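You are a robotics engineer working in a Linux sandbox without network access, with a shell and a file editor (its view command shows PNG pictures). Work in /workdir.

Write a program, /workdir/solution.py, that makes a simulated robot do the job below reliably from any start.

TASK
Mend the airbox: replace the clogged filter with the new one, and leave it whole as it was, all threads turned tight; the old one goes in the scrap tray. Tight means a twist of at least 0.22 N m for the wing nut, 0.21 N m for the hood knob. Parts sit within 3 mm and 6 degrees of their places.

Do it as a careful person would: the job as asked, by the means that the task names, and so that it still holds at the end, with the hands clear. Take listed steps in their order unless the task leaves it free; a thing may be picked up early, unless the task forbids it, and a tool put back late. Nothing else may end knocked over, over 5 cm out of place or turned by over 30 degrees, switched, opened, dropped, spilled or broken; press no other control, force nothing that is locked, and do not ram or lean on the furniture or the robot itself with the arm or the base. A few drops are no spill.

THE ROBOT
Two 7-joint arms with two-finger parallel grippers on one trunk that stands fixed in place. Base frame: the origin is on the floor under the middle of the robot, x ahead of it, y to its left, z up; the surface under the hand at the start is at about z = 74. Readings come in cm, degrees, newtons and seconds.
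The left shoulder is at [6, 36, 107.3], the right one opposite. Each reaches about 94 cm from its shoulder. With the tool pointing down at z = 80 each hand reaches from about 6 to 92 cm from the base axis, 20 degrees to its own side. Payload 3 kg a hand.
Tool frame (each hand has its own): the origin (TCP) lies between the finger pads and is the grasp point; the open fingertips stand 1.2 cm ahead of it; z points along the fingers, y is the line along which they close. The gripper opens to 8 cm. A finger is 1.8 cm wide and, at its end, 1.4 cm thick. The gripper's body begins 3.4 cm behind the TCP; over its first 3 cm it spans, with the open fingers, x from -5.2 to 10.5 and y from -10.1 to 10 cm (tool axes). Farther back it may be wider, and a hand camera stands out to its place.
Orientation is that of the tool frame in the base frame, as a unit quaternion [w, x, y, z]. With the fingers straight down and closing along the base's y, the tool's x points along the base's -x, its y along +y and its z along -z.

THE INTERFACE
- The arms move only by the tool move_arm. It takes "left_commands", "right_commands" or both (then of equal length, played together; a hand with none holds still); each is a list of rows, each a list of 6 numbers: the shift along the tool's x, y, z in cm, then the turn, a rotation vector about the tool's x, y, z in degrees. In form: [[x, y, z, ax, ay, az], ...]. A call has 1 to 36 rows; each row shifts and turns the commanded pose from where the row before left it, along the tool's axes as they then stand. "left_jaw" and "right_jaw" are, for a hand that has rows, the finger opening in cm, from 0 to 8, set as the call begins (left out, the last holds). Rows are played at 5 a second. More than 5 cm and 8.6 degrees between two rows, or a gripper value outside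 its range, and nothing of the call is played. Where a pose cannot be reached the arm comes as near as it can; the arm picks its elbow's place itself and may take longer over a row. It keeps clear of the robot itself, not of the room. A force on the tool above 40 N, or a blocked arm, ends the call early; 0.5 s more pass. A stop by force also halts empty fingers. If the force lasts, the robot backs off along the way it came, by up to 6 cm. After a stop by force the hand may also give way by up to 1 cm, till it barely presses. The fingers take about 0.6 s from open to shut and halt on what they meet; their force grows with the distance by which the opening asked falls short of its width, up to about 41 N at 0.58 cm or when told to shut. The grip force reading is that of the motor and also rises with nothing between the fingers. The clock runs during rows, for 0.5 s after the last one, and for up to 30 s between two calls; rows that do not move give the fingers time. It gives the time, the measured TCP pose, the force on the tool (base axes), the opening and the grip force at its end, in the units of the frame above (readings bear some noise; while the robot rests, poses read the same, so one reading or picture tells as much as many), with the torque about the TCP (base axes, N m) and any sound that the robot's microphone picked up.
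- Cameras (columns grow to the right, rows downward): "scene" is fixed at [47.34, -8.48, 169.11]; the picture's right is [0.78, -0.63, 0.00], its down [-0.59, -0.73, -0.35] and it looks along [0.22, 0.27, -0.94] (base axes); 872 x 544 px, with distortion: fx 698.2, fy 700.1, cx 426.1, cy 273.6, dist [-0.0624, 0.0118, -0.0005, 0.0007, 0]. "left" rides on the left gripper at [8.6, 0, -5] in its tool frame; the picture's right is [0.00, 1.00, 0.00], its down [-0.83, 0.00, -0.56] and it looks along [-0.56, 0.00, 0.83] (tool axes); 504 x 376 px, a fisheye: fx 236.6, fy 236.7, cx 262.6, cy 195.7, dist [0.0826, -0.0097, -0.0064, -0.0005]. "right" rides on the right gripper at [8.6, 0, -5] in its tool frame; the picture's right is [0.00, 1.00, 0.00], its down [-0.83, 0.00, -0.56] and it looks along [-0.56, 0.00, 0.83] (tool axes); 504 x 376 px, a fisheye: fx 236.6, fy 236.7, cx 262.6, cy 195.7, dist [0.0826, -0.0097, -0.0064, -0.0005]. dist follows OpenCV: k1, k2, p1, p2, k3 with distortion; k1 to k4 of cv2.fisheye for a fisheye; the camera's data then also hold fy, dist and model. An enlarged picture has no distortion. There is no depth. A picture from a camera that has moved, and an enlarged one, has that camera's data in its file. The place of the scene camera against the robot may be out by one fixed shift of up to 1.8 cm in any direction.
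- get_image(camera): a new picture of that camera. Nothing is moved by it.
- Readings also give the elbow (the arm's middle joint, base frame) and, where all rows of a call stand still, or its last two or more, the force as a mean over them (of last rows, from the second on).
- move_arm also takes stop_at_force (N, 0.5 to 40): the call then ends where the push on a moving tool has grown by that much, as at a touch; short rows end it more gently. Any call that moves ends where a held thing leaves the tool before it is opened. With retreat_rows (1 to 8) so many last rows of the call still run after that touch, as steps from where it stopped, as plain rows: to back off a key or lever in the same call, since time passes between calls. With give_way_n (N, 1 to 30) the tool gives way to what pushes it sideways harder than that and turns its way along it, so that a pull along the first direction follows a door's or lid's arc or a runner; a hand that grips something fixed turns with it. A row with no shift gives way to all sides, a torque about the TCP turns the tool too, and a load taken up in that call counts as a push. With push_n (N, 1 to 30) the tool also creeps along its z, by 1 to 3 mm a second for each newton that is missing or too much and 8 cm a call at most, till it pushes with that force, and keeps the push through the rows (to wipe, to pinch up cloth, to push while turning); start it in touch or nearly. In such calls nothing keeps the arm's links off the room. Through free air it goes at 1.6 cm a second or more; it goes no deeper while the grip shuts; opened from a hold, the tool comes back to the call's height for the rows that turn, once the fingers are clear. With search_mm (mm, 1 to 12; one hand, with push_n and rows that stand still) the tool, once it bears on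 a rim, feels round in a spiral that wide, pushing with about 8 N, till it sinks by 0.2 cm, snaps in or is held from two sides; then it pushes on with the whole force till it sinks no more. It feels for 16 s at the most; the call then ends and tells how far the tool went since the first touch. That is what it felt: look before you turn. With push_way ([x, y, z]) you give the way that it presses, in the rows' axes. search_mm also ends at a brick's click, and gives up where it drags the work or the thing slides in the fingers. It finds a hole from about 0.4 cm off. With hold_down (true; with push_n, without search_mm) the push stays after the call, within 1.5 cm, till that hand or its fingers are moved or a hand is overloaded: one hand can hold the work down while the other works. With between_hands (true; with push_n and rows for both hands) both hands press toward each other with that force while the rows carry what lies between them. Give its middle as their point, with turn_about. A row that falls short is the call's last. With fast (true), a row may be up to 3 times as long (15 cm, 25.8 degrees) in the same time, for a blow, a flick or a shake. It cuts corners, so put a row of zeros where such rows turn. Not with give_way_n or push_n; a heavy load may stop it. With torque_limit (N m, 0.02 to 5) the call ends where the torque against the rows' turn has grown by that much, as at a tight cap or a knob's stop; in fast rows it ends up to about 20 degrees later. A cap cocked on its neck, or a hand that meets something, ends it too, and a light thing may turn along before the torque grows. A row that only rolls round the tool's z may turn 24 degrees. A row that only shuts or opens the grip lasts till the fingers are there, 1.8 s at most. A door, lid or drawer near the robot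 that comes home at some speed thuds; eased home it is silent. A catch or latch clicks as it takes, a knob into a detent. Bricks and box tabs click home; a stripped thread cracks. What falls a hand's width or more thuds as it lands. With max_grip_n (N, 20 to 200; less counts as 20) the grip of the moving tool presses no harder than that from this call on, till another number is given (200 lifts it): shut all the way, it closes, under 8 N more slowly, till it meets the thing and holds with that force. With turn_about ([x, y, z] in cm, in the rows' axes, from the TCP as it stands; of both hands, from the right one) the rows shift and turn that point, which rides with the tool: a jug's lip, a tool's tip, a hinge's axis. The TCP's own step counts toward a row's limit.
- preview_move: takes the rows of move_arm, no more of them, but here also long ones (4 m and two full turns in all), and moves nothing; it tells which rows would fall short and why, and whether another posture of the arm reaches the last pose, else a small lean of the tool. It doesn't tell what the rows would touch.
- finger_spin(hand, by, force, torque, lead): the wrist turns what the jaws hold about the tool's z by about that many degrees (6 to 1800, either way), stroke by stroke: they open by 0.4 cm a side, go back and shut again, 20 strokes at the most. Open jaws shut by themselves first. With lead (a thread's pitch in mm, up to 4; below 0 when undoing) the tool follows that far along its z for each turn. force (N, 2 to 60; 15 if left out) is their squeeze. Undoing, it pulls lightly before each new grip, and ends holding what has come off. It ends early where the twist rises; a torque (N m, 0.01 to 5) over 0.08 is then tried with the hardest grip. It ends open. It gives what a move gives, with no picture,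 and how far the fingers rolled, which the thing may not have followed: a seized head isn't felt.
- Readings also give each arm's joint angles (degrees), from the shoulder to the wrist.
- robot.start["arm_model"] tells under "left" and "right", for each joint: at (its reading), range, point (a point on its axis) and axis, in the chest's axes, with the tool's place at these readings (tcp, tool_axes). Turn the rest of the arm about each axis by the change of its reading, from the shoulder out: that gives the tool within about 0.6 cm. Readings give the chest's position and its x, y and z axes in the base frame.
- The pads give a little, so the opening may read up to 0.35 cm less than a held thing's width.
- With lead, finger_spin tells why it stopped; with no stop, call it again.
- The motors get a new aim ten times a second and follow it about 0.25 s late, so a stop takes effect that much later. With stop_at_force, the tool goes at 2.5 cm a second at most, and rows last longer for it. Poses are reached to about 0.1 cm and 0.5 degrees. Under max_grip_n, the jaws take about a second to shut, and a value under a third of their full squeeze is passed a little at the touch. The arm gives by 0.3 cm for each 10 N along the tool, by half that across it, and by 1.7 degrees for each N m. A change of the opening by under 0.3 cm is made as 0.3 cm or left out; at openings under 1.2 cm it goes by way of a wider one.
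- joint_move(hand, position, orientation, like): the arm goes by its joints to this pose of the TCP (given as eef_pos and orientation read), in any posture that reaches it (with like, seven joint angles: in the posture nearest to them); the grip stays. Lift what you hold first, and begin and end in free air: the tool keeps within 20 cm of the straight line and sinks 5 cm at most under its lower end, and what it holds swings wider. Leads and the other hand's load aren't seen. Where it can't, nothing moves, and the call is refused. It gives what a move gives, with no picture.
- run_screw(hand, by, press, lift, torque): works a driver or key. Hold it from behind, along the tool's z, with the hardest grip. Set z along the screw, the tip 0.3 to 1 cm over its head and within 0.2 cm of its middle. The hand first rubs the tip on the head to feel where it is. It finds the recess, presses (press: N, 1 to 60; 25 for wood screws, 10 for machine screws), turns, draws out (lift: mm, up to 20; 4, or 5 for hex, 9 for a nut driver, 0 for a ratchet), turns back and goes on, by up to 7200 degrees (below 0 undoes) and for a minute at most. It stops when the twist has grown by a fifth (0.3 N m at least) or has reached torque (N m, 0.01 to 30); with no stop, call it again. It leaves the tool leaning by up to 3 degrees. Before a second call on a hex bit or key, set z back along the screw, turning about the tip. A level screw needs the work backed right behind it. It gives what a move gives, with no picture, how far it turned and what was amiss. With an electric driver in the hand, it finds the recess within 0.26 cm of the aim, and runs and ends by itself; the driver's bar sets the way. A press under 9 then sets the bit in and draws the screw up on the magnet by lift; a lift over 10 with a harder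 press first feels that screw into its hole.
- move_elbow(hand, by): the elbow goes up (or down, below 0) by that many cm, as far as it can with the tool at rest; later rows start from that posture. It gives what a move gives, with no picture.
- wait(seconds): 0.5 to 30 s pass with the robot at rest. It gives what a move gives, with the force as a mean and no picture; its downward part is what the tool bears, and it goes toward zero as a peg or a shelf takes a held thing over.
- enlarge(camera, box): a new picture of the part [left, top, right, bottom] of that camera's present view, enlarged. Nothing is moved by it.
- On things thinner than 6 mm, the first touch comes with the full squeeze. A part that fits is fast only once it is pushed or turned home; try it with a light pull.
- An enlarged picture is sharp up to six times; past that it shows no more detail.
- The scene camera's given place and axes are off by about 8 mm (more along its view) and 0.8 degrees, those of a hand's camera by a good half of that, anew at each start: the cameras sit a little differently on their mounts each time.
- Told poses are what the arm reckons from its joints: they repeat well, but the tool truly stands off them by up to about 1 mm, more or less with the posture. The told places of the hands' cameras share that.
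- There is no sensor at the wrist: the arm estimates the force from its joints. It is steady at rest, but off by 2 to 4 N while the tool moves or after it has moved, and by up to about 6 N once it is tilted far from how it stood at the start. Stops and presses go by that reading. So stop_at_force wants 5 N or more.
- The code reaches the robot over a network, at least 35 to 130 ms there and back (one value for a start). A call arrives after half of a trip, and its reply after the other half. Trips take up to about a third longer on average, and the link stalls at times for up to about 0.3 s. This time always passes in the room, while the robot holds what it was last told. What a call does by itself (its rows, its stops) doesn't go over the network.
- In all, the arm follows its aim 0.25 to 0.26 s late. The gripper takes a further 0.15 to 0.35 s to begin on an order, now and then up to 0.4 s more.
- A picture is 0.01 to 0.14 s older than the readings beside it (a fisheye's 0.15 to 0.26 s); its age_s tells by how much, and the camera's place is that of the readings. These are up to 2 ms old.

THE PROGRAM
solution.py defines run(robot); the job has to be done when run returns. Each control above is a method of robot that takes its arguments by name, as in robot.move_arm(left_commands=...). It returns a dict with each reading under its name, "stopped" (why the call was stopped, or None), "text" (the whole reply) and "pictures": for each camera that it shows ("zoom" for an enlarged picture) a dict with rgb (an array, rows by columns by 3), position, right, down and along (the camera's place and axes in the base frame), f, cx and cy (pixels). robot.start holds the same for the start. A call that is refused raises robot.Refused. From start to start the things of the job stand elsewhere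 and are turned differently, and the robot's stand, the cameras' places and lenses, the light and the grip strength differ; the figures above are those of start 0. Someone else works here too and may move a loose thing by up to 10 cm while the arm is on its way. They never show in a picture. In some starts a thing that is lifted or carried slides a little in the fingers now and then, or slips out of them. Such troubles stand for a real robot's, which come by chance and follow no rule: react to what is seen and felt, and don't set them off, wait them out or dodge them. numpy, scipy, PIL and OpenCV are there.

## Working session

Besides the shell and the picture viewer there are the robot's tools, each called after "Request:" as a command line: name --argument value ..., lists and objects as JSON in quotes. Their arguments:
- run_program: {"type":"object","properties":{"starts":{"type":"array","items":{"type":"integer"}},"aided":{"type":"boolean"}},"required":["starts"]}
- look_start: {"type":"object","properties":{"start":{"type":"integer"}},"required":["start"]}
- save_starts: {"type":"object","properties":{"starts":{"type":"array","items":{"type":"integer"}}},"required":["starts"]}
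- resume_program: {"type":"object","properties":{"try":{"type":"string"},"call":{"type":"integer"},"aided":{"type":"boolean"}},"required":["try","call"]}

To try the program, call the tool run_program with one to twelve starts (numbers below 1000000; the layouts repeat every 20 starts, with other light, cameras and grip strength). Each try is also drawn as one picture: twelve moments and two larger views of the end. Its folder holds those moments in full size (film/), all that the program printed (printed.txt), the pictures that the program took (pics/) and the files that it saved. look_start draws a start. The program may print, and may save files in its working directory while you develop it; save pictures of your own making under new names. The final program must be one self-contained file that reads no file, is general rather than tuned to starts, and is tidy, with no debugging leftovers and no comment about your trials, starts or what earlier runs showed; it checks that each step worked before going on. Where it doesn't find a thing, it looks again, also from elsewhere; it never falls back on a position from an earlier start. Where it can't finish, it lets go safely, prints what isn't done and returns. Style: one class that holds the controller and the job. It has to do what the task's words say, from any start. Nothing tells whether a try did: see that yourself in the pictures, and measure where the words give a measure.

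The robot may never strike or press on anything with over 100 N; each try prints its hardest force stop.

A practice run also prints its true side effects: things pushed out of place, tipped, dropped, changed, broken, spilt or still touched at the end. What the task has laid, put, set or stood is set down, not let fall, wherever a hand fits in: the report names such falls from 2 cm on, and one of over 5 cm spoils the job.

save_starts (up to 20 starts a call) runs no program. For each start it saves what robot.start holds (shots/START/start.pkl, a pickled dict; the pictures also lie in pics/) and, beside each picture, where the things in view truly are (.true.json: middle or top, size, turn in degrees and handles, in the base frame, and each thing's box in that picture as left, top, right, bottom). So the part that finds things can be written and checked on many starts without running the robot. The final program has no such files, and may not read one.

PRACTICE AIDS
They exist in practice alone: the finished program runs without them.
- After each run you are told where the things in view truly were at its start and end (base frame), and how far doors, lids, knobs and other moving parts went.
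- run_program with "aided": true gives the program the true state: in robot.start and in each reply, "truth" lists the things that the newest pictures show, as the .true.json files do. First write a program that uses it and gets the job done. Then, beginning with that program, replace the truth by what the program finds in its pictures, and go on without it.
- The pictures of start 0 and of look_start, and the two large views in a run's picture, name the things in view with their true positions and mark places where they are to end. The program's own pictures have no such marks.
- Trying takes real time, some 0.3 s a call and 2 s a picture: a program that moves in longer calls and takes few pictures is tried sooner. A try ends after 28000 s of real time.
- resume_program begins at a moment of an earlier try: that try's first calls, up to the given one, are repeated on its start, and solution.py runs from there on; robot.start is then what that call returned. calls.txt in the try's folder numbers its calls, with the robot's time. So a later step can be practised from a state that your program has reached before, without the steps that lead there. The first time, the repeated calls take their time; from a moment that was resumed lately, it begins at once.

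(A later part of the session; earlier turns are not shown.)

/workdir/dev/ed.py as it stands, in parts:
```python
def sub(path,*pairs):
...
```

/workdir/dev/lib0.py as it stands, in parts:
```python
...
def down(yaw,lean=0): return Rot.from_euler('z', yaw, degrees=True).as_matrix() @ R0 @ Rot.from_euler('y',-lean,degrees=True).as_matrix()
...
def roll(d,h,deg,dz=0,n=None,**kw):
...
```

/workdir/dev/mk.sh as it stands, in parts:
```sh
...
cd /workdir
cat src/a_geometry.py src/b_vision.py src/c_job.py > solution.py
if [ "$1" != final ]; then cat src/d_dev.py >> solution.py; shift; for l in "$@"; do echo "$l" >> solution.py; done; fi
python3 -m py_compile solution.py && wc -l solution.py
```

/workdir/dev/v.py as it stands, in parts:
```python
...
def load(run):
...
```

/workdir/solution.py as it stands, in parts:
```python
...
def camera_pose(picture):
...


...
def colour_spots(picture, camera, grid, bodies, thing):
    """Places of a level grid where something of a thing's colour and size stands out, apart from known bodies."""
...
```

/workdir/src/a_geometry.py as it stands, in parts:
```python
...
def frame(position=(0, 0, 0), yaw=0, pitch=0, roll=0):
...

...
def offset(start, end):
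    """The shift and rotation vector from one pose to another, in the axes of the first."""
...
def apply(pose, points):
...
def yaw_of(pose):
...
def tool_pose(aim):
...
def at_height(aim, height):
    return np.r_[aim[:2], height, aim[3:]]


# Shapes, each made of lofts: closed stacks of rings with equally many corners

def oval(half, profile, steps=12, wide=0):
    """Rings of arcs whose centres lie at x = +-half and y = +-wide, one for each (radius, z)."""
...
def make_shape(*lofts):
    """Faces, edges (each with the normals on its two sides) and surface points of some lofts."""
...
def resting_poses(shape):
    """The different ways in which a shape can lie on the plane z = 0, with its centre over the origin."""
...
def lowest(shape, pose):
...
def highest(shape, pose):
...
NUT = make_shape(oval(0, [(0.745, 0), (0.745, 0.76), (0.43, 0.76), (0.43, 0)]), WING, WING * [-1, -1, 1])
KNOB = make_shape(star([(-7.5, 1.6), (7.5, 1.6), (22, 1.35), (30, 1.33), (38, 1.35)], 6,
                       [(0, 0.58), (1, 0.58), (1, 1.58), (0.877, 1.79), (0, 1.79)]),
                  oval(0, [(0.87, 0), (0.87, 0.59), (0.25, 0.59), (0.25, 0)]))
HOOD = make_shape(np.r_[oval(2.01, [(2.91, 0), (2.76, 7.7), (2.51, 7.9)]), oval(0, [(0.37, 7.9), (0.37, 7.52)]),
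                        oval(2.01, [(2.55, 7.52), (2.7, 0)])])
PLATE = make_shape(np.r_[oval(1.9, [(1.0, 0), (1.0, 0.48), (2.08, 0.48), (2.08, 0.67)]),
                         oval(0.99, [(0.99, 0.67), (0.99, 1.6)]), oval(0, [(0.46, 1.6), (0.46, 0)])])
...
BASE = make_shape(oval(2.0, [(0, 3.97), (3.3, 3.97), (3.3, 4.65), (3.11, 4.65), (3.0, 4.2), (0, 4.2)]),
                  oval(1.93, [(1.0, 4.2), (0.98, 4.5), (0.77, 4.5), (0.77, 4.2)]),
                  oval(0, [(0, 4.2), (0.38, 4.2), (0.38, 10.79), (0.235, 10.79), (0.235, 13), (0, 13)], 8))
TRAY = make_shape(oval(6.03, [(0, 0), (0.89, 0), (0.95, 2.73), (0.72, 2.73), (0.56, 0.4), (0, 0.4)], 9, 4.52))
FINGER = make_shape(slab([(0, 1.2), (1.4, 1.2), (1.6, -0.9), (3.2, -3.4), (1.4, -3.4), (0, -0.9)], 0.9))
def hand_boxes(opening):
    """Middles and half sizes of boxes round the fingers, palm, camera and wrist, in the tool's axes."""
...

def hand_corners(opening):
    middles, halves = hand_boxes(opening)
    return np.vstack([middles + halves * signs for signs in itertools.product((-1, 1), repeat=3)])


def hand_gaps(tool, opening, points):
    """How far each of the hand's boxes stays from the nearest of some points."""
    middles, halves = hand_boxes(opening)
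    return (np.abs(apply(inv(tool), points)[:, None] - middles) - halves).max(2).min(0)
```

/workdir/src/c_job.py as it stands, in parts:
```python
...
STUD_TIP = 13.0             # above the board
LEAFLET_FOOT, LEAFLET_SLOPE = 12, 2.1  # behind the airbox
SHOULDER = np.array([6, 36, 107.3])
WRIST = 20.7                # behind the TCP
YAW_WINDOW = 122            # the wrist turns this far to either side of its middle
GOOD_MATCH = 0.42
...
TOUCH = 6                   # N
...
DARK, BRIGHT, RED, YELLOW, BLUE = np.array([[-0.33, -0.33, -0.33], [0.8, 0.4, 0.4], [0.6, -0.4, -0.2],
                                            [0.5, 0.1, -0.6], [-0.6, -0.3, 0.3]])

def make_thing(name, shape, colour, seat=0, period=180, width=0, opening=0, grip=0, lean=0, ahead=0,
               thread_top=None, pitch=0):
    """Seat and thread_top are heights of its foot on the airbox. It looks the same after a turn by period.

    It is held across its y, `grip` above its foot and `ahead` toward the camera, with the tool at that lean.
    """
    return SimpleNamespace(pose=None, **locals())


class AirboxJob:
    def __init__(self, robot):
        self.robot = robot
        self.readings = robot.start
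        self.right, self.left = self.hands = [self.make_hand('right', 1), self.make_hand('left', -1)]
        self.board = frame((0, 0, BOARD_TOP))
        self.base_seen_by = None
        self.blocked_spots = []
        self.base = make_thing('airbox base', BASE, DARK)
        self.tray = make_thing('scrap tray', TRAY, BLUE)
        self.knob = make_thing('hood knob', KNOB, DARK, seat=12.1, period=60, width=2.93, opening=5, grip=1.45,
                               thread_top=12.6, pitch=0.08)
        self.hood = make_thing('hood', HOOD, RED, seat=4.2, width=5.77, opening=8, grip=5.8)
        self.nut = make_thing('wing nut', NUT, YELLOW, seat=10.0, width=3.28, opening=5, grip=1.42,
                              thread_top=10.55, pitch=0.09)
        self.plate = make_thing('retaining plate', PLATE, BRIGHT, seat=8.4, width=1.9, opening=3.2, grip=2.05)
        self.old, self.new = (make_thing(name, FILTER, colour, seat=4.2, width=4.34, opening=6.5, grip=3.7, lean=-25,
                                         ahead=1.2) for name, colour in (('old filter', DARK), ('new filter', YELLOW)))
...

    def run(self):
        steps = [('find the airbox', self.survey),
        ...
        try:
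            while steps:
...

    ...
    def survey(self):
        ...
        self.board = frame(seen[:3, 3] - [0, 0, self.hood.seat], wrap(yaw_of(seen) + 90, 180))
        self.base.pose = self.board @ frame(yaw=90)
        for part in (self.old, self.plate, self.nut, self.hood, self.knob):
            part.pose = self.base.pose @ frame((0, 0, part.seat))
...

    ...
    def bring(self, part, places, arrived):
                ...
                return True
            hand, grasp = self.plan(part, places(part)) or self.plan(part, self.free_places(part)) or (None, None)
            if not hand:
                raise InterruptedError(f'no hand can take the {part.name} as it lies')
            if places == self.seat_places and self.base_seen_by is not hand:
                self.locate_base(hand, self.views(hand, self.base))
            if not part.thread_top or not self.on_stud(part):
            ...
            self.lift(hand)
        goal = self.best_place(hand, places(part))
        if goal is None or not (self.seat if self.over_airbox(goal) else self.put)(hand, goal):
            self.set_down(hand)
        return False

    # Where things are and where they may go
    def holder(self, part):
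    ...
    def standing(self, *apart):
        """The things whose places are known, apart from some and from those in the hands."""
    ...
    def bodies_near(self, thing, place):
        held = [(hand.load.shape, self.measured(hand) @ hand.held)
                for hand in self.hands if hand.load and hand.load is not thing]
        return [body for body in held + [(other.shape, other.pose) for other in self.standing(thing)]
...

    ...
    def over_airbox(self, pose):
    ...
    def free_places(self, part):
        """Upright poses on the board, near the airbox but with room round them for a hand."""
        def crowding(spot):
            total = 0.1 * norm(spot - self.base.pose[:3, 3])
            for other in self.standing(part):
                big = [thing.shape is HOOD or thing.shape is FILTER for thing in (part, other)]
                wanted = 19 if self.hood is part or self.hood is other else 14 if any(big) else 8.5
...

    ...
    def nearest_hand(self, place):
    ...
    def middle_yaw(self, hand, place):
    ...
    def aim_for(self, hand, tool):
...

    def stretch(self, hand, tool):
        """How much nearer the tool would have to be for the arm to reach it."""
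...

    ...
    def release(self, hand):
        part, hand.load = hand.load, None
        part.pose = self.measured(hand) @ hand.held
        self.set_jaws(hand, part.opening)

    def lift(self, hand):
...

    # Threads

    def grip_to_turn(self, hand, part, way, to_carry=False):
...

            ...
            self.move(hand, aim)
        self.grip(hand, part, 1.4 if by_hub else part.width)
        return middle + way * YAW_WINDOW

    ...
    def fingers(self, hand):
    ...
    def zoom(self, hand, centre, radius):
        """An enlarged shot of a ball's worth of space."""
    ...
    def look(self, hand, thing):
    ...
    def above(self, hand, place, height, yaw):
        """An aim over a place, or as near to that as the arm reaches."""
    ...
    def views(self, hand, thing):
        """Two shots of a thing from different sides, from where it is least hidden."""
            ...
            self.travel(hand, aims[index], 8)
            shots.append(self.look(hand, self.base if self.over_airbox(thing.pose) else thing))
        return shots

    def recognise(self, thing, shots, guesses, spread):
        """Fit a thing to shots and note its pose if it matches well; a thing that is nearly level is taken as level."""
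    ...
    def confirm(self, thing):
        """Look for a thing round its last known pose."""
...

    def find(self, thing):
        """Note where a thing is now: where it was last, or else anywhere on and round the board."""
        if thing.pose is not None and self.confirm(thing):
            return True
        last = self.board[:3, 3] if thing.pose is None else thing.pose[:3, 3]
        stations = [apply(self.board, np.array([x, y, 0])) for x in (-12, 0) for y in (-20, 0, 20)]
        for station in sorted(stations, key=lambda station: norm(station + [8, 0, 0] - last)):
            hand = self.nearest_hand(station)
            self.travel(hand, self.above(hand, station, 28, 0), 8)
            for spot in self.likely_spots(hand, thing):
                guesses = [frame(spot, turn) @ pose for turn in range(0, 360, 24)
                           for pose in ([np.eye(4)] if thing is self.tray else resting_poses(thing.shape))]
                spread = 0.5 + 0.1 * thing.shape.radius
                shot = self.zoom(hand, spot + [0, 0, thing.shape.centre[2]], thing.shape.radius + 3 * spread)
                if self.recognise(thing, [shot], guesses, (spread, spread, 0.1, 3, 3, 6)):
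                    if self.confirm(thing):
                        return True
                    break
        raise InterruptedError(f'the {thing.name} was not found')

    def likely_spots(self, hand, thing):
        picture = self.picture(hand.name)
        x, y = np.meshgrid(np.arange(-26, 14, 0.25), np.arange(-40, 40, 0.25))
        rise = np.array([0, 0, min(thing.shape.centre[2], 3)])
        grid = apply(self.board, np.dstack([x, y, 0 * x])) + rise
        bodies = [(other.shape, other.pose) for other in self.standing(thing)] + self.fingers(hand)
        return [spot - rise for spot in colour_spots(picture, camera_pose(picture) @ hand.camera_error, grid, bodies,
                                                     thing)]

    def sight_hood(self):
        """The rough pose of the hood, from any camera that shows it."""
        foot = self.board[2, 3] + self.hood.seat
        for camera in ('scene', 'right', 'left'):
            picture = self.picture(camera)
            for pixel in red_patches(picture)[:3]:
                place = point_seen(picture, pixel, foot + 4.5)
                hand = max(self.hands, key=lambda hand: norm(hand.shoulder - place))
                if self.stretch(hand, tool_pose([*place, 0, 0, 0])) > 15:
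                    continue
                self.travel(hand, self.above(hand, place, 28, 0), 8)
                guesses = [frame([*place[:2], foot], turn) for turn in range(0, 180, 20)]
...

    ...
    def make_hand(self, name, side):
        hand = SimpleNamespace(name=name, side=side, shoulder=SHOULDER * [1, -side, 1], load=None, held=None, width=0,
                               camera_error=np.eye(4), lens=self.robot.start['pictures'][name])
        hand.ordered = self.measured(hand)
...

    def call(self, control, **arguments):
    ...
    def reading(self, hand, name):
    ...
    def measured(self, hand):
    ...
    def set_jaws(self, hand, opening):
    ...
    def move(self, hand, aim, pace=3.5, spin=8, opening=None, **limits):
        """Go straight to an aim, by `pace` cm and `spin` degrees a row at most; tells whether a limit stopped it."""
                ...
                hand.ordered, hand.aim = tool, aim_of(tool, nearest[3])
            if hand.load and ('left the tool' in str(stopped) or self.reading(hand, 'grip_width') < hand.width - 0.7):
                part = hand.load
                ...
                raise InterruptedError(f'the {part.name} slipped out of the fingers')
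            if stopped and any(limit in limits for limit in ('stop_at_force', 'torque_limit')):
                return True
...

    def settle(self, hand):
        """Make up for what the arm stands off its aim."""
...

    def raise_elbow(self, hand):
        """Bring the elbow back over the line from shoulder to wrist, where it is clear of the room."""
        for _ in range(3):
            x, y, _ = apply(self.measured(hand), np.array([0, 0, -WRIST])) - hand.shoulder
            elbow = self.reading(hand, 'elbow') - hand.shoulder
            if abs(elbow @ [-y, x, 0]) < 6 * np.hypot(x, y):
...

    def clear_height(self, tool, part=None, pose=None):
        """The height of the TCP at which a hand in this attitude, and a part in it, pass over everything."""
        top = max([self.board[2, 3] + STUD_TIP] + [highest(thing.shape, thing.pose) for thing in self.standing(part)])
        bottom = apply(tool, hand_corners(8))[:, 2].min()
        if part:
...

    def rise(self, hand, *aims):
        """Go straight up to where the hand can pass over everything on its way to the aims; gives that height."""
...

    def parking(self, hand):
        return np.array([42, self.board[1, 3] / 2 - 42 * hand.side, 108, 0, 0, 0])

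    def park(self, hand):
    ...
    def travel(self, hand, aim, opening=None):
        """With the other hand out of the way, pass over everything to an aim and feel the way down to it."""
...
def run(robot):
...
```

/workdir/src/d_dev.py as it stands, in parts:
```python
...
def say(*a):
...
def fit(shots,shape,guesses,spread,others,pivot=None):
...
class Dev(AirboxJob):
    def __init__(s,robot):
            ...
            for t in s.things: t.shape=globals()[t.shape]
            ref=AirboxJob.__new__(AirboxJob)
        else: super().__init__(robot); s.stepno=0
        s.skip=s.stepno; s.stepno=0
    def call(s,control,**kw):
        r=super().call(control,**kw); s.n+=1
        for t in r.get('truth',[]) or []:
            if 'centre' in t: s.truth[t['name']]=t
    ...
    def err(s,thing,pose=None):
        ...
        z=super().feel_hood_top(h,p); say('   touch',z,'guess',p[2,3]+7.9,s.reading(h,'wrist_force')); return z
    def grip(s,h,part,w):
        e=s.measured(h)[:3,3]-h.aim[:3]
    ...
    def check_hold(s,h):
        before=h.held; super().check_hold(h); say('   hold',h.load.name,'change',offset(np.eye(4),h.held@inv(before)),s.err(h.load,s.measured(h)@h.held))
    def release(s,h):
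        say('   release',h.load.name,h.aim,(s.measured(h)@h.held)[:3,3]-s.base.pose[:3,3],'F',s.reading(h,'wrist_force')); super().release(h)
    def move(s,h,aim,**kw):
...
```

View /tmp/m.png

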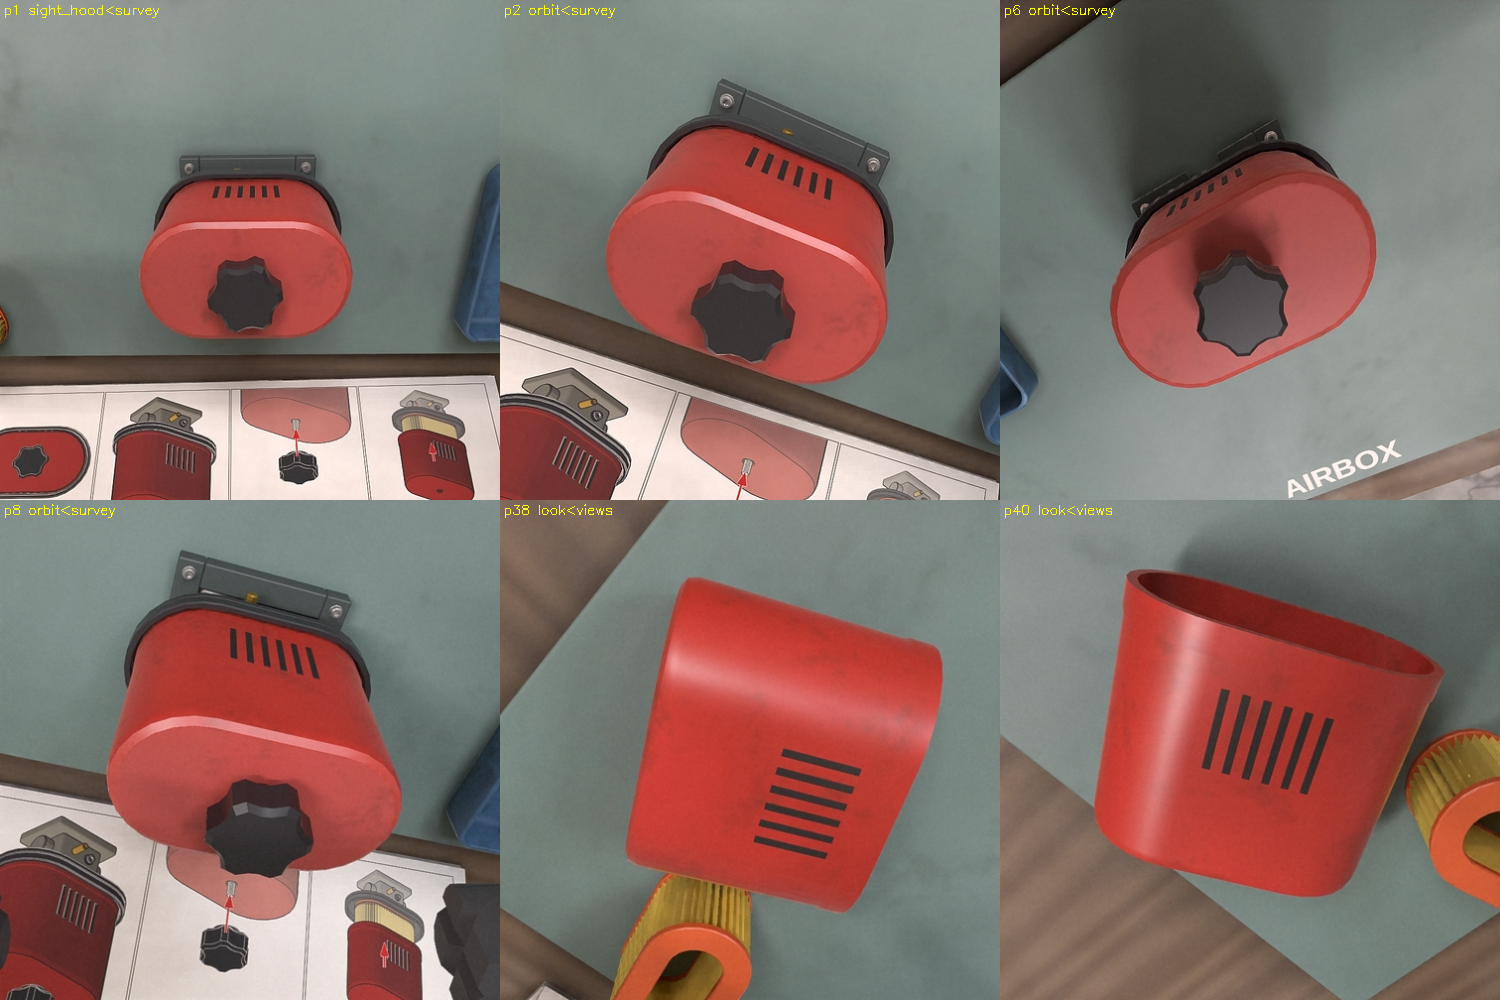

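```bash
cd /workdir; rm -rf /tmp/src_030; cp -r src /tmp/src_030; mkdir -p dev/old; cp -r src dev/old/src_030; cat > /tmp/p1.py <<'EOF'
exec(open('/workdir/dev/ed.py').read())
sub('a_geometry.py',
'''    return np.r_[aim[:2], height, aim[3:]]
''','''    return np.r_[aim[:2], height, aim[3:]]


def drawn_back(aim, distance):
    return np.r_[aim[:3] - distance * tool_pose(aim)[:3, 2], aim[3:]]
''',
'''TRAY = make_shape(''','''NEST = make_shape(oval(4.1, [(0, 0), (0.1, 0), (0.1, 1), (0, 1)], 2, 3.4),
                  oval(1, [(0, 1), (2, 1), (2, 3.9), (0, 3.9)]))
TRAY = make_shape(''',
'''def hand_corners(opening):
    middles, halves = hand_boxes(opening)
    return np.vstack([middles + halves * signs for signs in itertools.product((-1, 1), repeat=3)])
''','''def hand_points(opening, count=2):
    """A grid of points in each of the hand's boxes; by default, their corners."""
    middles, halves = hand_boxes(opening)
    grid = np.array(list(itertools.product(np.linspace(-1, 1, count), repeat=3)))
    return (middles + halves * grid[:, None]).reshape(-1, 3)
''',
'''    return (np.abs(apply(inv(tool), points)[:, None] - middles) - halves).max(2).min(0)
''','''    return (np.abs(apply(inv(tool), points)[:, None] - middles) - halves).max(2).min(0)


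def ground(x, y):
    """The height of the board, or of the table round it, in the board's axes."""
    return np.where((np.abs(x + 4.5) < 15) & (np.abs(y) < 32), 0, -1.4)
''')
s=open('/workdir/src/c_job.py').read()
def between(a,b): 
    i=s.index(a); j=s.index(b,i); return s[i:j]
sub('c_job.py',
between('def make_thing(','class AirboxJob'),
'''def make_thing(name, shape, colour=DARK, seat=0, period=180, width=0, opening=0, grip=0, lean=0, ahead=0,
               thread_top=None, pitch=0, pinches=()):
    """Seat and thread_top are heights of its foot on the airbox. It looks the same after a turn by period.

    It is usually held across its y, `grip` above its foot and `ahead` toward the camera, with the tool at that lean.
    Pinches are for a part that lies awkwardly: each is a pose whose y runs from finger to finger, and a width.
    """
    return SimpleNamespace(pose=None, **locals())


def make_grasp(part, pose, width=None, effort=0):
    """Pose is that of the tool in the part's axes. A usual grasp is one at the part's usual width."""
    return SimpleNamespace(pose=pose, width=width or part.width, effort=effort, usual=width is None,
                           opening=part.opening if width is None else min(width + 1.8, 8))


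''',
between("        self.base = make_thing('airbox base'","    def run(self)"),
'''        self.failed_tools = []
        self.base = make_thing('airbox base', BASE)
        self.nest = make_thing('nest', NEST)
        self.tray = make_thing('scrap tray', TRAY, BLUE)
        self.knob = make_thing(
            'hood knob', KNOB, DARK, seat=12.1, period=60, width=2.93, opening=5, grip=1.45, thread_top=12.6,
            pitch=0.08, pinches=[(frame((0, 0, 1.08)), 2.93), (frame((0, 0, 1.08), 30), 3.17)])
        self.hood = make_thing(
            'hood', HOOD, RED, seat=4.2, width=5.77, opening=8, grip=5.8,
            pinches=[(frame((x, 0, z)), 5.77) for x in (0, 1.6) for z in (1.6, 6.3)]
            + [(frame((4.65, 0, -0.3), 90), 0.55)])
        self.nut = make_thing(
            'wing nut', NUT, YELLOW, seat=10.0, width=3.28, opening=5, grip=1.42, thread_top=10.55, pitch=0.09,
            pinches=[(frame((0, 0, 1.05)), 3.28), (frame((0, 0, 0.45), 90), 1.4)])
        self.plate = make_thing(
            'retaining plate', PLATE, BRIGHT, seat=8.4, width=1.9, opening=3.2, grip=2.05,
            pinches=[(frame((0, 0, 1.15)), 1.9), (frame((0, 0, 1.15), 90), 3.96), (frame((1.2, 0, 0.57)), 4.16)])
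        self.old, self.new = (make_thing(
            name, FILTER, colour, seat=4.2, width=4.34, opening=6.5, grip=3.7, lean=-25, ahead=1.2,
            pinches=[(frame((x, 0, 3.2)), 4.34) for x in (0, 1.8)]
            + [(frame((2.4, y, 2.3), roll=90), 4.6) for y in (-1.1, 1.1)])
            for name, colour in (('old filter', DARK), ('new filter', YELLOW)))
        self.things = [self.base, self.nest, self.tray, self.knob, self.hood, self.nut, self.plate, self.old, self.new]

''',
"        self.base.pose = self.board @ frame(yaw=90)\n","        self.base.pose = self.nest.pose = self.board @ frame(yaw=90)\n",
'''            hand, grasp = self.plan(part, places(part)) or self.plan(part, self.free_places(part)) or (None, None)
            if not hand:
                raise InterruptedError(f'no hand can take the {part.name} as it lies')
            if places == self.seat_places and self.base_seen_by is not hand:
''','''            hand, grasp = self.plan(part, places(part))
            if places == self.seat_places and grasp.usual and self.base_seen_by is not hand:
''',
"            for other in self.standing(part):\n                big","            for other in self.standing(part, self.nest):\n                big",
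between("    def stretch(self","    # Threads"),
'''    def wrist(self, hand, tool):
        """The middle of the wrist, which stands off the tool's axis toward the shoulder."""
        toward = apply(inv(tool), hand.shoulder)[:2]
        return apply(tool, np.r_[8.8 * toward / norm(toward), -20.7])

    def stretch(self, hand, tool):
        """How much nearer the tool would have to be for the arm to reach it."""
        return norm(self.wrist(hand, tool) - hand.shoulder) - 71.3

    def effort(self, hand, part, grasp, pose):
        """How awkward it is for a hand to hold a part that is at this pose; infinite where it cannot."""
        tool = pose @ grasp.pose
        aim = self.aim_for(hand, tool)
        x, y, z = apply(inv(self.board) @ tool, hand_points(grasp.opening)).T
        if (np.min(z - ground(x, y)) < 0.05 or abs(aim[3] - self.middle_yaw(hand, aim)) > YAW_WINDOW
                or norm(aim[:2] - self.parking(self.other(hand))[:2]) < 28):
            return np.inf
        way = [tool, tool_pose(drawn_back(aim, 5)), tool_pose(at_height(aim, self.clear_height(tool, part, pose)))]
        stretch = max(self.stretch(hand, point) for point in way)
        gap = min(self.room(hand, part, grasp, pose, point) for point in way[:2])
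        if stretch > 0 or gap < 0.25:
            return np.inf
        failures = sum(norm(tool[:3, 3] - other[:3, 3]) < 1 and np.abs(tool[:3, :3].T @ other[:3, :3]).trace() > 2.92
                       for other in self.failed_tools)
        return (2 * max(0, 2 - gap) + 0.2 * max(0, stretch + 8) + 0.01 * abs(aim[3])
                + 0.02 * (abs(aim[4]) + abs(aim[5])) + 8 * failures)

    def room(self, hand, part, grasp, pose, tool):
        """How far hand and wrist stay from all round a part. On the airbox, a usual grasp need only miss the stud."""
        things = self.standing(part)
        if grasp.usual and self.over_airbox(pose):
            if hand_gaps(tool, grasp.opening, apply(self.base.pose, np.array([[0, 0, STUD_TIP]])))[2:].min() < 0:
                return 0
            things = [thing for thing in things if thing is not self.base and not self.over_airbox(thing.pose)]
        points = np.vstack([apply(thing.pose, thing.shape.points) for thing in things])
        wrist = self.wrist(hand, tool)
        x, _, z = apply(inv(self.board) @ tool, hand_points(grasp.opening)).T
        return min(hand_gaps(tool, grasp.opening, points).min(), norm(points - wrist, axis=1).min() - WRIST_RADIUS,
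                   wrist[2] - self.board[2, 3] - WRIST_RADIUS,
                   np.min((z + 1.4 - LEAFLET_SLOPE * (x - LEAFLET_FOOT))[x > LEAFLET_FOOT], initial=3))

    def grasps(self, part, pose):
        """The usual grasps of a part, and those by its pinches that lie about level when it is at this pose."""
        for turn in range(0, 360, part.period):
            for lean in (part.lean, part.lean + 25, part.lean - 15):
                yield make_grasp(part, frame(yaw=turn) @ tool_pose([-part.ahead, 0, part.grip, 0, lean, 0]),
                                 effort=3 * (lean != part.lean))
            for pinch, width in part.pinches:
                pinch = pose @ frame(yaw=turn) @ pinch
                yaw = np.degrees(np.arctan2(-pinch[0, 1], pinch[1, 1]))
                for flip, lean, rise in itertools.product((0, 180), range(-30, 51, 10), (0, 0.35, 0.7, 0.95)):
                    if abs(pinch[2, 1]) > 0.45 or rise * np.sin(np.radians(abs(lean))) > 0.6:
                        continue
                    tool = inv(pose) @ tool_pose([*pinch[:2, 3], pinch[2, 3] + rise, yaw + flip, lean, 0])
                    gaps = hand_gaps(tool, width, part.shape.points)
                    if gaps[:2].min() > -0.12 - 0.5 * abs(pinch[2, 1]) and gaps[2:].min() > 0.3:
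                        yield make_grasp(part, tool, width, 10 + 2 * rise + 8 * abs(pinch[2, 1]))

    def easiest(self, options, added):
        """The least effort and its option, of (effort, option) pairs to which a function adds more effort."""
        best = np.inf, None
        for effort, option in sorted(options, key=lambda pair: pair[0]):
            if effort < best[0]:
                best = min(best, (effort + added(option), option), key=lambda pair: pair[0])
        return best

    def best_place(self, hand, part, grasp, places):
        """(effort, pose) of the easiest of some upright poses; those early in the list are preferred."""
        if apply(grasp.pose, hand_points(grasp.opening))[:, 2].min() < 0.05:
            return np.inf, None
        return self.easiest([(0.01 * index, pose) for index, pose in enumerate(places)
                             if grasp.usual or not self.over_airbox(pose)],
                            lambda pose: self.effort(hand, part, grasp, pose))

    def second_grasp(self, giver, part, first, seconds):
        """(effort, grasp) with which the other hand best takes a part over from a first grasp and stands it down."""
        def added(second):
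            gap = min(hand_gaps(a.pose, a.opening, apply(b.pose, hand_points(b.opening, 7))).min()
                      for a, b in ((first, second), (second, first)))
            if gap < 0.3:
                return np.inf
            return 3 * max(0, 1.5 - gap) + self.best_place(self.other(giver), part, second, places)[0]

        places = self.free_places(part)
        facing = [(first.pose[:3, 2] @ second.pose[:3, 2], second) for second in seconds]
        return self.easiest([(second.effort + 8 * (1 + cos), second) for cos, second in facing if cos < -0.3], added)

    def plan(self, part, places):
        """The hand and grasp that take a part to one of the places, else to a free one, else to the other hand."""
        options = [(grasp.effort + self.effort(hand, part, grasp, part.pose), (hand, grasp))
                   for grasp in self.grasps(part, part.pose) for hand in self.hands]
        free, seconds = self.free_places(part), list(self.grasps(part, np.eye(4)))
        for added in (lambda option: self.best_place(option[0], part, option[1], places)[0],
                      lambda option: self.best_place(option[0], part, option[1], free)[0],
                      lambda option: self.second_grasp(option[0], part, option[1], seconds)[0]):
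            option = self.easiest(options, added)[1]
            if option:
                return option
        raise InterruptedError(f'no hand can take the {part.name} as it lies')

    # Handling

    def held(self, hand):
        """The pose of the held part."""
        return self.measured(hand) @ inv(hand.grasp.pose)

    def pick(self, hand, part, grasp):
        tool = part.pose @ grasp.pose
        aim = self.aim_for(hand, tool)
        top = max(highest(part.shape, part.pose), self.board[2, 3] + STUD_TIP * self.over_airbox(part.pose))
        self.failed_tools.append(tool)
        self.travel(hand, drawn_back(aim, (top + 3 - aim[2]) / max(-tool[2, 2], 0.7)), grasp.opening)
        match, pose = fit([self.look(hand, part)], part.shape, [part.pose], (0.3, 0.3, 0.05, 0.5, 0.5, 3),
                          self.bodies_near(part, aim))
        if match < 0.75 * GOOD_MATCH or norm(pose[:3, 3] - part.pose[:3, 3]) > 0.35:
            raise InterruptedError(f'the {part.name} is no longer where it was')
        self.approach(hand, aim)
        self.grip(hand, part, grasp)
        self.failed_tools.pop()

    def approach(self, hand, aim):
        self.settle(hand)
        if self.move(hand, aim, pace=0.4, stop_at_force=TOUCH + 2) and norm(hand.aim[:3] - aim[:3]) > 0.4:
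            raise InterruptedError('the hand touched something on its way in')
        self.settle(hand)

    def grip(self, hand, part, grasp):
        """Close the fingers, which draw the part into their middle."""
        width = self.set_jaws(hand, 0)
        if abs(width - grasp.width) > (0.3 if grasp.usual else 0.4):
            self.set_jaws(hand, grasp.opening)
            raise InterruptedError(f'the fingers did not close squarely on the {part.name}')
        pose = inv(part.pose) @ self.measured(hand)
        pose = pose @ frame((0, offset(pose, grasp.pose)[1], 0))
        hand.load, hand.grasp = part, SimpleNamespace(**{**vars(grasp), 'pose': pose, 'width': width})

    def release(self, hand):
        hand.load.pose, hand.load = self.held(hand), None
        self.set_jaws(hand, hand.grasp.opening)

    def lift(self, hand):
        """Draw the held part up until it is clear of the stud and of all else."""
        pose = self.held(hand)
        if self.over_airbox(pose):
            self.base_seen_by = None
        elif not hand.grasp.usual:
            self.move(hand, drawn_back(hand.aim, 2.5), pace=0.6)
        height = self.clear_height(self.measured(hand), hand.load, self.held(hand))
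        self.move(hand, at_height(hand.aim, height), pace=0.6 if self.over_airbox(pose) else 2)

    def check_hold(self, hand):
        """See how the part sits in the fingers."""
        part, tool = hand.load, self.measured(hand)
        part.pose = self.held(hand)
        shot = self.look(hand, part)
        for scale in (1, 3):
            spread = scale * np.array([0.2, 0.03, 0.2, 0.7, 4, 0.7] if hand.grasp.usual else [0.2, 0.1, 0.2, 5, 6, 5])
            match, pose = fit([shot], part.shape, [part.pose], spread, self.bodies_near(part, tool[:3, 3]), tool)
            if match > GOOD_MATCH:
                hand.grasp.pose = inv(pose) @ tool
                return

    def lower(self, hand, goal):
        """Lower the held part toward a pose until it touches; gives the aim at which it would be there."""
        self.check_hold(hand)
        aim = self.aim_for(hand, goal @ hand.grasp.pose)
        self.move(hand, at_height(aim, max(hand.aim[2], aim[2] + 0.8)), pace=0.5)
        self.settle(hand)
        if hand.aim[2] < aim[2] + 2 or not self.move(hand, at_height(aim, aim[2] + 1.8), pace=0.4, stop_at_force=TOUCH):
            self.move(hand, at_height(aim, aim[2] - 0.6), pace=0.15, stop_at_force=TOUCH)
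        return aim

    def seat(self, hand, goal):
        """Thread the held part over the stud, feeling round for the way in; tells whether it went home."""
        part = hand.load
        self.travel(hand, self.aim_for(hand, frame([*goal[:2, 3], self.board[2, 3] + STUD_TIP + 1.2], yaw_of(goal))
                                       @ hand.grasp.pose))
        for reach, way in [(0, 0)] + [(0.23, way) for way in (0, 180, 60, 240, 120, 300)]:
            aim = self.lower(hand, frame(apply(frame(yaw=way), np.array([reach, 0, 0]))) @ goal)
            if hand.aim[2] > aim[2] + 0.12:
                self.move(hand, at_height(hand.aim, aim[2] - 0.6), pace=0.1, stop_at_force=2 * TOUCH)
            short = hand.aim[2] - aim[2]
            if short < 0.2 or part is self.nut and goal[2, 3] + short < self.board[2, 3] + STUD_TIP - 0.6:
                self.release(hand)
                return True
            self.move(hand, at_height(hand.aim, hand.aim[2] + 0.9), pace=0.3)
        self.lift(hand)
        return False

    def put(self, hand, goal, leeway=0.6):
        """Set the held part down, unless it meets something higher up; tells whether it did."""
        self.travel(hand, self.aim_for(hand, frame((0, 0, 4)) @ goal @ hand.grasp.pose))
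        if self.lower(hand, goal)[2] > hand.aim[2] - leeway:
            self.release(hand)
            return True
        self.blocked_spots.append(goal[:3, 3])
        return False

    def set_down(self, hand):
        """Stand the held part on a free place of the board; if this hand cannot, lay it there as it is held."""
        for leeway in (0.6, 0.6, np.inf):
            part = hand.load
            if not part:
                return
            places = self.free_places(part)
            goal = self.best_place(hand, part, hand.grasp, places)[1]
            if goal is None:
                self.park(hand)
                goal = self.held(hand)
                goal[:3, 3] += places[0][:3, 3] - [*apply(goal, part.shape.centre)[:2], lowest(part.shape, goal)]
            self.put(hand, goal, leeway)

    def hand_over(self, giver):
        """Pass the held part to the other hand, which can then stand it upright; gives the hand that holds it."""
        taker, part = self.other(giver), giver.load
        self.park(taker)
        self.park(giver)
        self.check_hold(giver)
        grasp = self.second_grasp(giver, part, giver.grasp, self.grasps(part, np.eye(4)))[1]
        if grasp is None:
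            return giver
        postures = [self.reading(hand, 'joint angles') for hand in (giver, taker)]
        self.set_jaws(taker, grasp.opening)
        try:
            if any(self.swing(giver, pose @ giver.grasp.pose) and self.swing(taker, pose @ grasp.pose, 10)
                   for pose in self.meetings(giver, part, grasp)):
                part.pose = self.held(giver)
                self.approach(taker, np.r_[(part.pose @ grasp.pose)[:3, 3], taker.aim[3:]])
                self.grip(taker, part, grasp)
                self.release(giver)
        except InterruptedError as trouble:
            print(f'The {part.name} was not handed over: {trouble}.')
        for hand in sorted(self.hands, key=lambda hand: bool(hand.load)):
            self.move(hand, drawn_back(hand.aim, 6), pace=1.5)
        for hand, posture in zip((giver, taker), postures):
            if not self.swing(hand, tool_pose(self.parking(hand)), like=posture):
                raise RuntimeError(f'the {hand.name} arm cannot get back')
        return self.holder(part) or giver

    def meetings(self, giver, part, grasp):
        """Poses of the held part at which the hands face each other, first those that have both point down or ahead."""
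        tools = [giver.grasp.pose, grasp.pose]
        facing = np.eye(4)
        facing[:3, :3] = Rotation.align_vectors([0, giver.side, 0], tools[0][:3, 2] - tools[1][:3, 2])[0].as_matrix()
        poses = [frame((48, self.board[1, 3] / 2, 106), pitch=turn) @ facing @ frame(-part.shape.centre)
                 for turn in range(0, 360, 30)]
        return sorted(poses, key=lambda pose: sum((pose @ tool)[:3, 2] @ [-0.5, 0, 1] + 0.3 * (pose @ tool)[0, 0]
                                                  for tool in tools))

''',
'''        self.grip(hand, part, 1.4 if by_hub else part.width)
''','''        grasp = make_grasp(part, inv(part.pose) @ tool_pose(aim))
        grasp.width = 1.4 if by_hub else part.width
        self.grip(hand, part, grasp)
''',
'''        part, hand.load = hand.load, None
        self.set_jaws(hand, part.opening)

    def loosen''','''        hand.load = None
        self.set_jaws(hand, hand.grasp.opening)

    def loosen''',
"held = [(hand.load.shape, self.measured(hand) @ hand.held)\n                for hand in self.hands if hand.load and hand.load is not thing]",
"held = [(hand.load.shape, self.held(hand)) for hand in self.hands if hand.load and hand.load is not thing]",
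'''        goal = self.best_place(hand, places(part))
        if goal is None or not (self.seat if self.over_airbox(goal) else self.put)(hand, goal):
            self.set_down(hand)
        return False
''','''        if self.best_place(hand, part, hand.grasp, places(part) + self.free_places(part))[1] is None:
            hand = self.hand_over(hand)
        goal = self.best_place(hand, part, hand.grasp, places(part))[1] if hand.load else None
        if goal is None or not (self.seat if self.over_airbox(goal) else self.put)(hand, goal):
            self.set_down(hand)
        return False
''',
"WRIST = 20.7                # behind the TCP\n","WRIST_RADIUS = 7.5\n",
"load=None, held=None, width=0,\n                               camera_error","load=None, grasp=None,\n                               camera_error",
between("            if hand.load and ('left the tool'","            if stopped and any("),
"            self.check_load(hand, stopped)\n",
"    def settle(self, hand):",
'''    def swing(self, hand, tool, short=0, like=None):
        """Go by the joints to a pose, or to some way short of it; tells whether the arm could."""
        tool = tool @ frame((0, 0, -short))
        try:
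            reply = self.call('joint_move', hand=hand.name, position=tool[:3, 3].tolist(),
                              orientation=np.roll(Rotation.from_matrix(tool[:3, :3]).as_quat(), 1).tolist(),
                              like=list(like or self.reading(hand, 'joint angles')))
        except self.robot.Refused:
            return False
        hand.ordered = self.measured(hand)
        hand.aim = self.aim_for(hand, hand.ordered)
        self.check_load(hand, reply['stopped'])
        return not reply['stopped']

    def check_load(self, hand, stopped):
        """Notice a part that has left the fingers, and expect it straight below."""
        part = hand.load
        if part and ('left the tool' in str(stopped) or self.reading(hand, 'grip_width') < hand.grasp.width - 0.7):
            self.release(hand)
            place = [*apply(part.pose, part.shape.centre)[:2], self.board[2, 3]]
            if self.over_airbox(part.pose):
                place = self.base.pose[:3, 3] + [0, 0, part.thread_top or part.seat]
            part.pose = frame(place, yaw_of(part.pose))
            raise InterruptedError(f'the {part.name} slipped out of the fingers')

    def settle(self, hand):''',
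"            x, y, _ = apply(self.measured(hand), np.array([0, 0, -WRIST])) - hand.shoulder\n","            x, y, _ = self.wrist(hand, self.measured(hand)) - hand.shoulder\n",
"hand_corners(8)","hand_points(8)",
between("    def rise(self","    def parking("),
'''    def rise(self, hand, aim):
        """Go up to where the hand can pass over everything on its way to an aim; gives that height."""
        tools = [tool_pose(point) for point in np.linspace(hand.aim, aim, 4)]
        height = max(self.clear_height(tool, hand.load, tool @ inv(hand.grasp.pose) if hand.load else None)
                     for tool in tools)
        if hand.aim[2] < height - 4 and not hand.load and norm(hand.aim[4:]) > 10:
            self.move(hand, drawn_back(hand.aim, 4), pace=1.5)
        if hand.aim[2] < height - 0.3:
            self.move(hand, at_height(hand.aim, height), pace=2)
        self.raise_elbow(hand)
        return height

''',
between("    def find(self","    def sight_hood("),
'''    def find(self, thing):
        """Note where a thing is now: where it was last, anywhere on and round the board, or askew on the airbox."""
        last = thing.pose
        if last is not None and self.confirm(thing) or self.search_board(thing) or self.search_airbox(thing):
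            return True
        thing.pose = last
        raise InterruptedError(f'the {thing.name} was not found')

    def lying_at(self, thing, spot):
        rests = [np.eye(4)] if thing is self.tray else resting_poses(thing.shape)
        return [frame(spot, turn) @ pose for turn in range(0, 360, 24) for pose in rests]

    def search_board(self, thing):
        last = self.board[:3, 3] if thing.pose is None else thing.pose[:3, 3]
        stations = [apply(self.board, np.array([x, y, 0])) for x in (-12, 0) for y in (-20, 0, 20)]
        spread = 0.5 + 0.1 * thing.shape.radius
        for station in sorted(stations, key=lambda station: norm(station + [8, 0, 0] - last)):
            hand = self.nearest_hand(station)
            self.travel(hand, self.above(hand, station, 28, 0), 8)
            for spot in self.likely_spots(hand, thing):
                shot = self.zoom(hand, spot + [0, 0, thing.shape.centre[2]], thing.shape.radius + 3 * spread)
                if any(self.recognise(thing, [shot], self.lying_at(thing, spot), (spread, spread, *askew, 6))
                       for askew in ((0.1, 3, 3), (0.4, 10, 10))):
                    if self.confirm(thing):
                        return True
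                    break
        return False

    def search_airbox(self, thing):
        if not thing.seat:
            return False
        guesses = [pose for x in (0, -2.5, 2.5)
                   for pose in self.lying_at(thing, apply(self.base.pose, np.array([x, 0, thing.seat + 0.5])))]
        shots = self.views(self.nearest_hand(self.base.pose[:3, 3]), self.base)
        return self.recognise(thing, shots, guesses, (0.6, 0.6, 0.6, 8, 8, 6))

    def likely_spots(self, hand, thing):
        picture = self.picture(hand.name)
        x, y = np.meshgrid(np.arange(-26, 14, 0.25), np.arange(-40, 40, 0.25))
        rise = np.array([0, 0, min(thing.shape.centre[2], 3)])
        grid = apply(self.board, np.dstack([x, y, ground(x, y)])) + rise
        bodies = [(other.shape, other.pose) for other in self.standing(thing, self.tray)] + self.fingers(hand)
        return [spot - rise for spot in colour_spots(picture, camera_pose(picture) @ hand.camera_error, grid, bodies,
                                                     thing)]

''',
"self.look(hand, self.base if self.over_airbox(thing.pose) else thing))","self.look(hand, self.base if self.over_airbox(thing.pose) else thing))",
)
sub('d_dev.py',
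'''    def grip(s,h,part,w):''','''    def plan(s,part,places):
        t=time.time(); h,g=super().plan(part,places); say('   plan',h.name,'usual' if g.usual else 'PINCH w%.2f'%g.width,s.aim_for(h,part.pose@g.pose),'%.1fs'%(time.time()-t)); return h,g
    def swing(s,h,tool,short=0,like=None):
        r=super().swing(h,tool,short,like); say('   swing',h.name,r,'z',tool[:3,2],'x',tool[:3,0],np.round(s.reading(h,'joint angles')).astype(int),np.round(s.reading(h,'elbow')),'e',offset(tool@frame((0,0,-short)),s.measured(h))); return r
    def hand_over(s,h):
        say('   HANDOVER',h.name); return super().hand_over(h)
    def grip(s,h,part,w):''',
"before=h.held; super().check_hold(h); say('   hold',h.load.name,'change',offset(np.eye(4),h.held@inv(before)),s.err(h.load,s.measured(h)@h.held))",
"before=h.grasp.pose; super().check_hold(h); say('   hold',h.load.name,'change',offset(np.eye(4),inv(h.grasp.pose)@before),s.err(h.load,s.held(h)))",
"(s.measured(h)@h.held)[:3,3]-s.base","s.held(h)[:3,3]-s.base",
'''            ref=AirboxJob.__new__(AirboxJob)
''','''            ref=AirboxJob.__new__(AirboxJob); ref.make_hand=lambda *a:None; AirboxJob.__init__(ref,robot)
            if not hasattr(s,'nest'): s.nest=ref.nest; s.nest.pose=s.board@frame(yaw=90); s.things.insert(1,s.nest); s.failed_tools=[]
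            for t,r in zip(s.things,ref.things): t.__dict__.update({k:v for k,v in vars(r).items() if k!='pose'})
''',
'''        r=super().call(control,**kw); s.n+=1
''','''        s.n+=1
        try: r=super().call(control,**kw)
        except s.robot.Refused as e: say('      REFUSED',control,str(e)[:200]); raise
''')
EOF
python3 /tmp/p1.py && dev/mk.sh dev "RESUME='/workdir/runs/030_start21/state_0193.pkl'; STOP=5"; grep -n "hand.held\|hand_corners\|WRIST\b\|rank_places\|fits_hand" solution.py
```

```text
1436 solution.py
```

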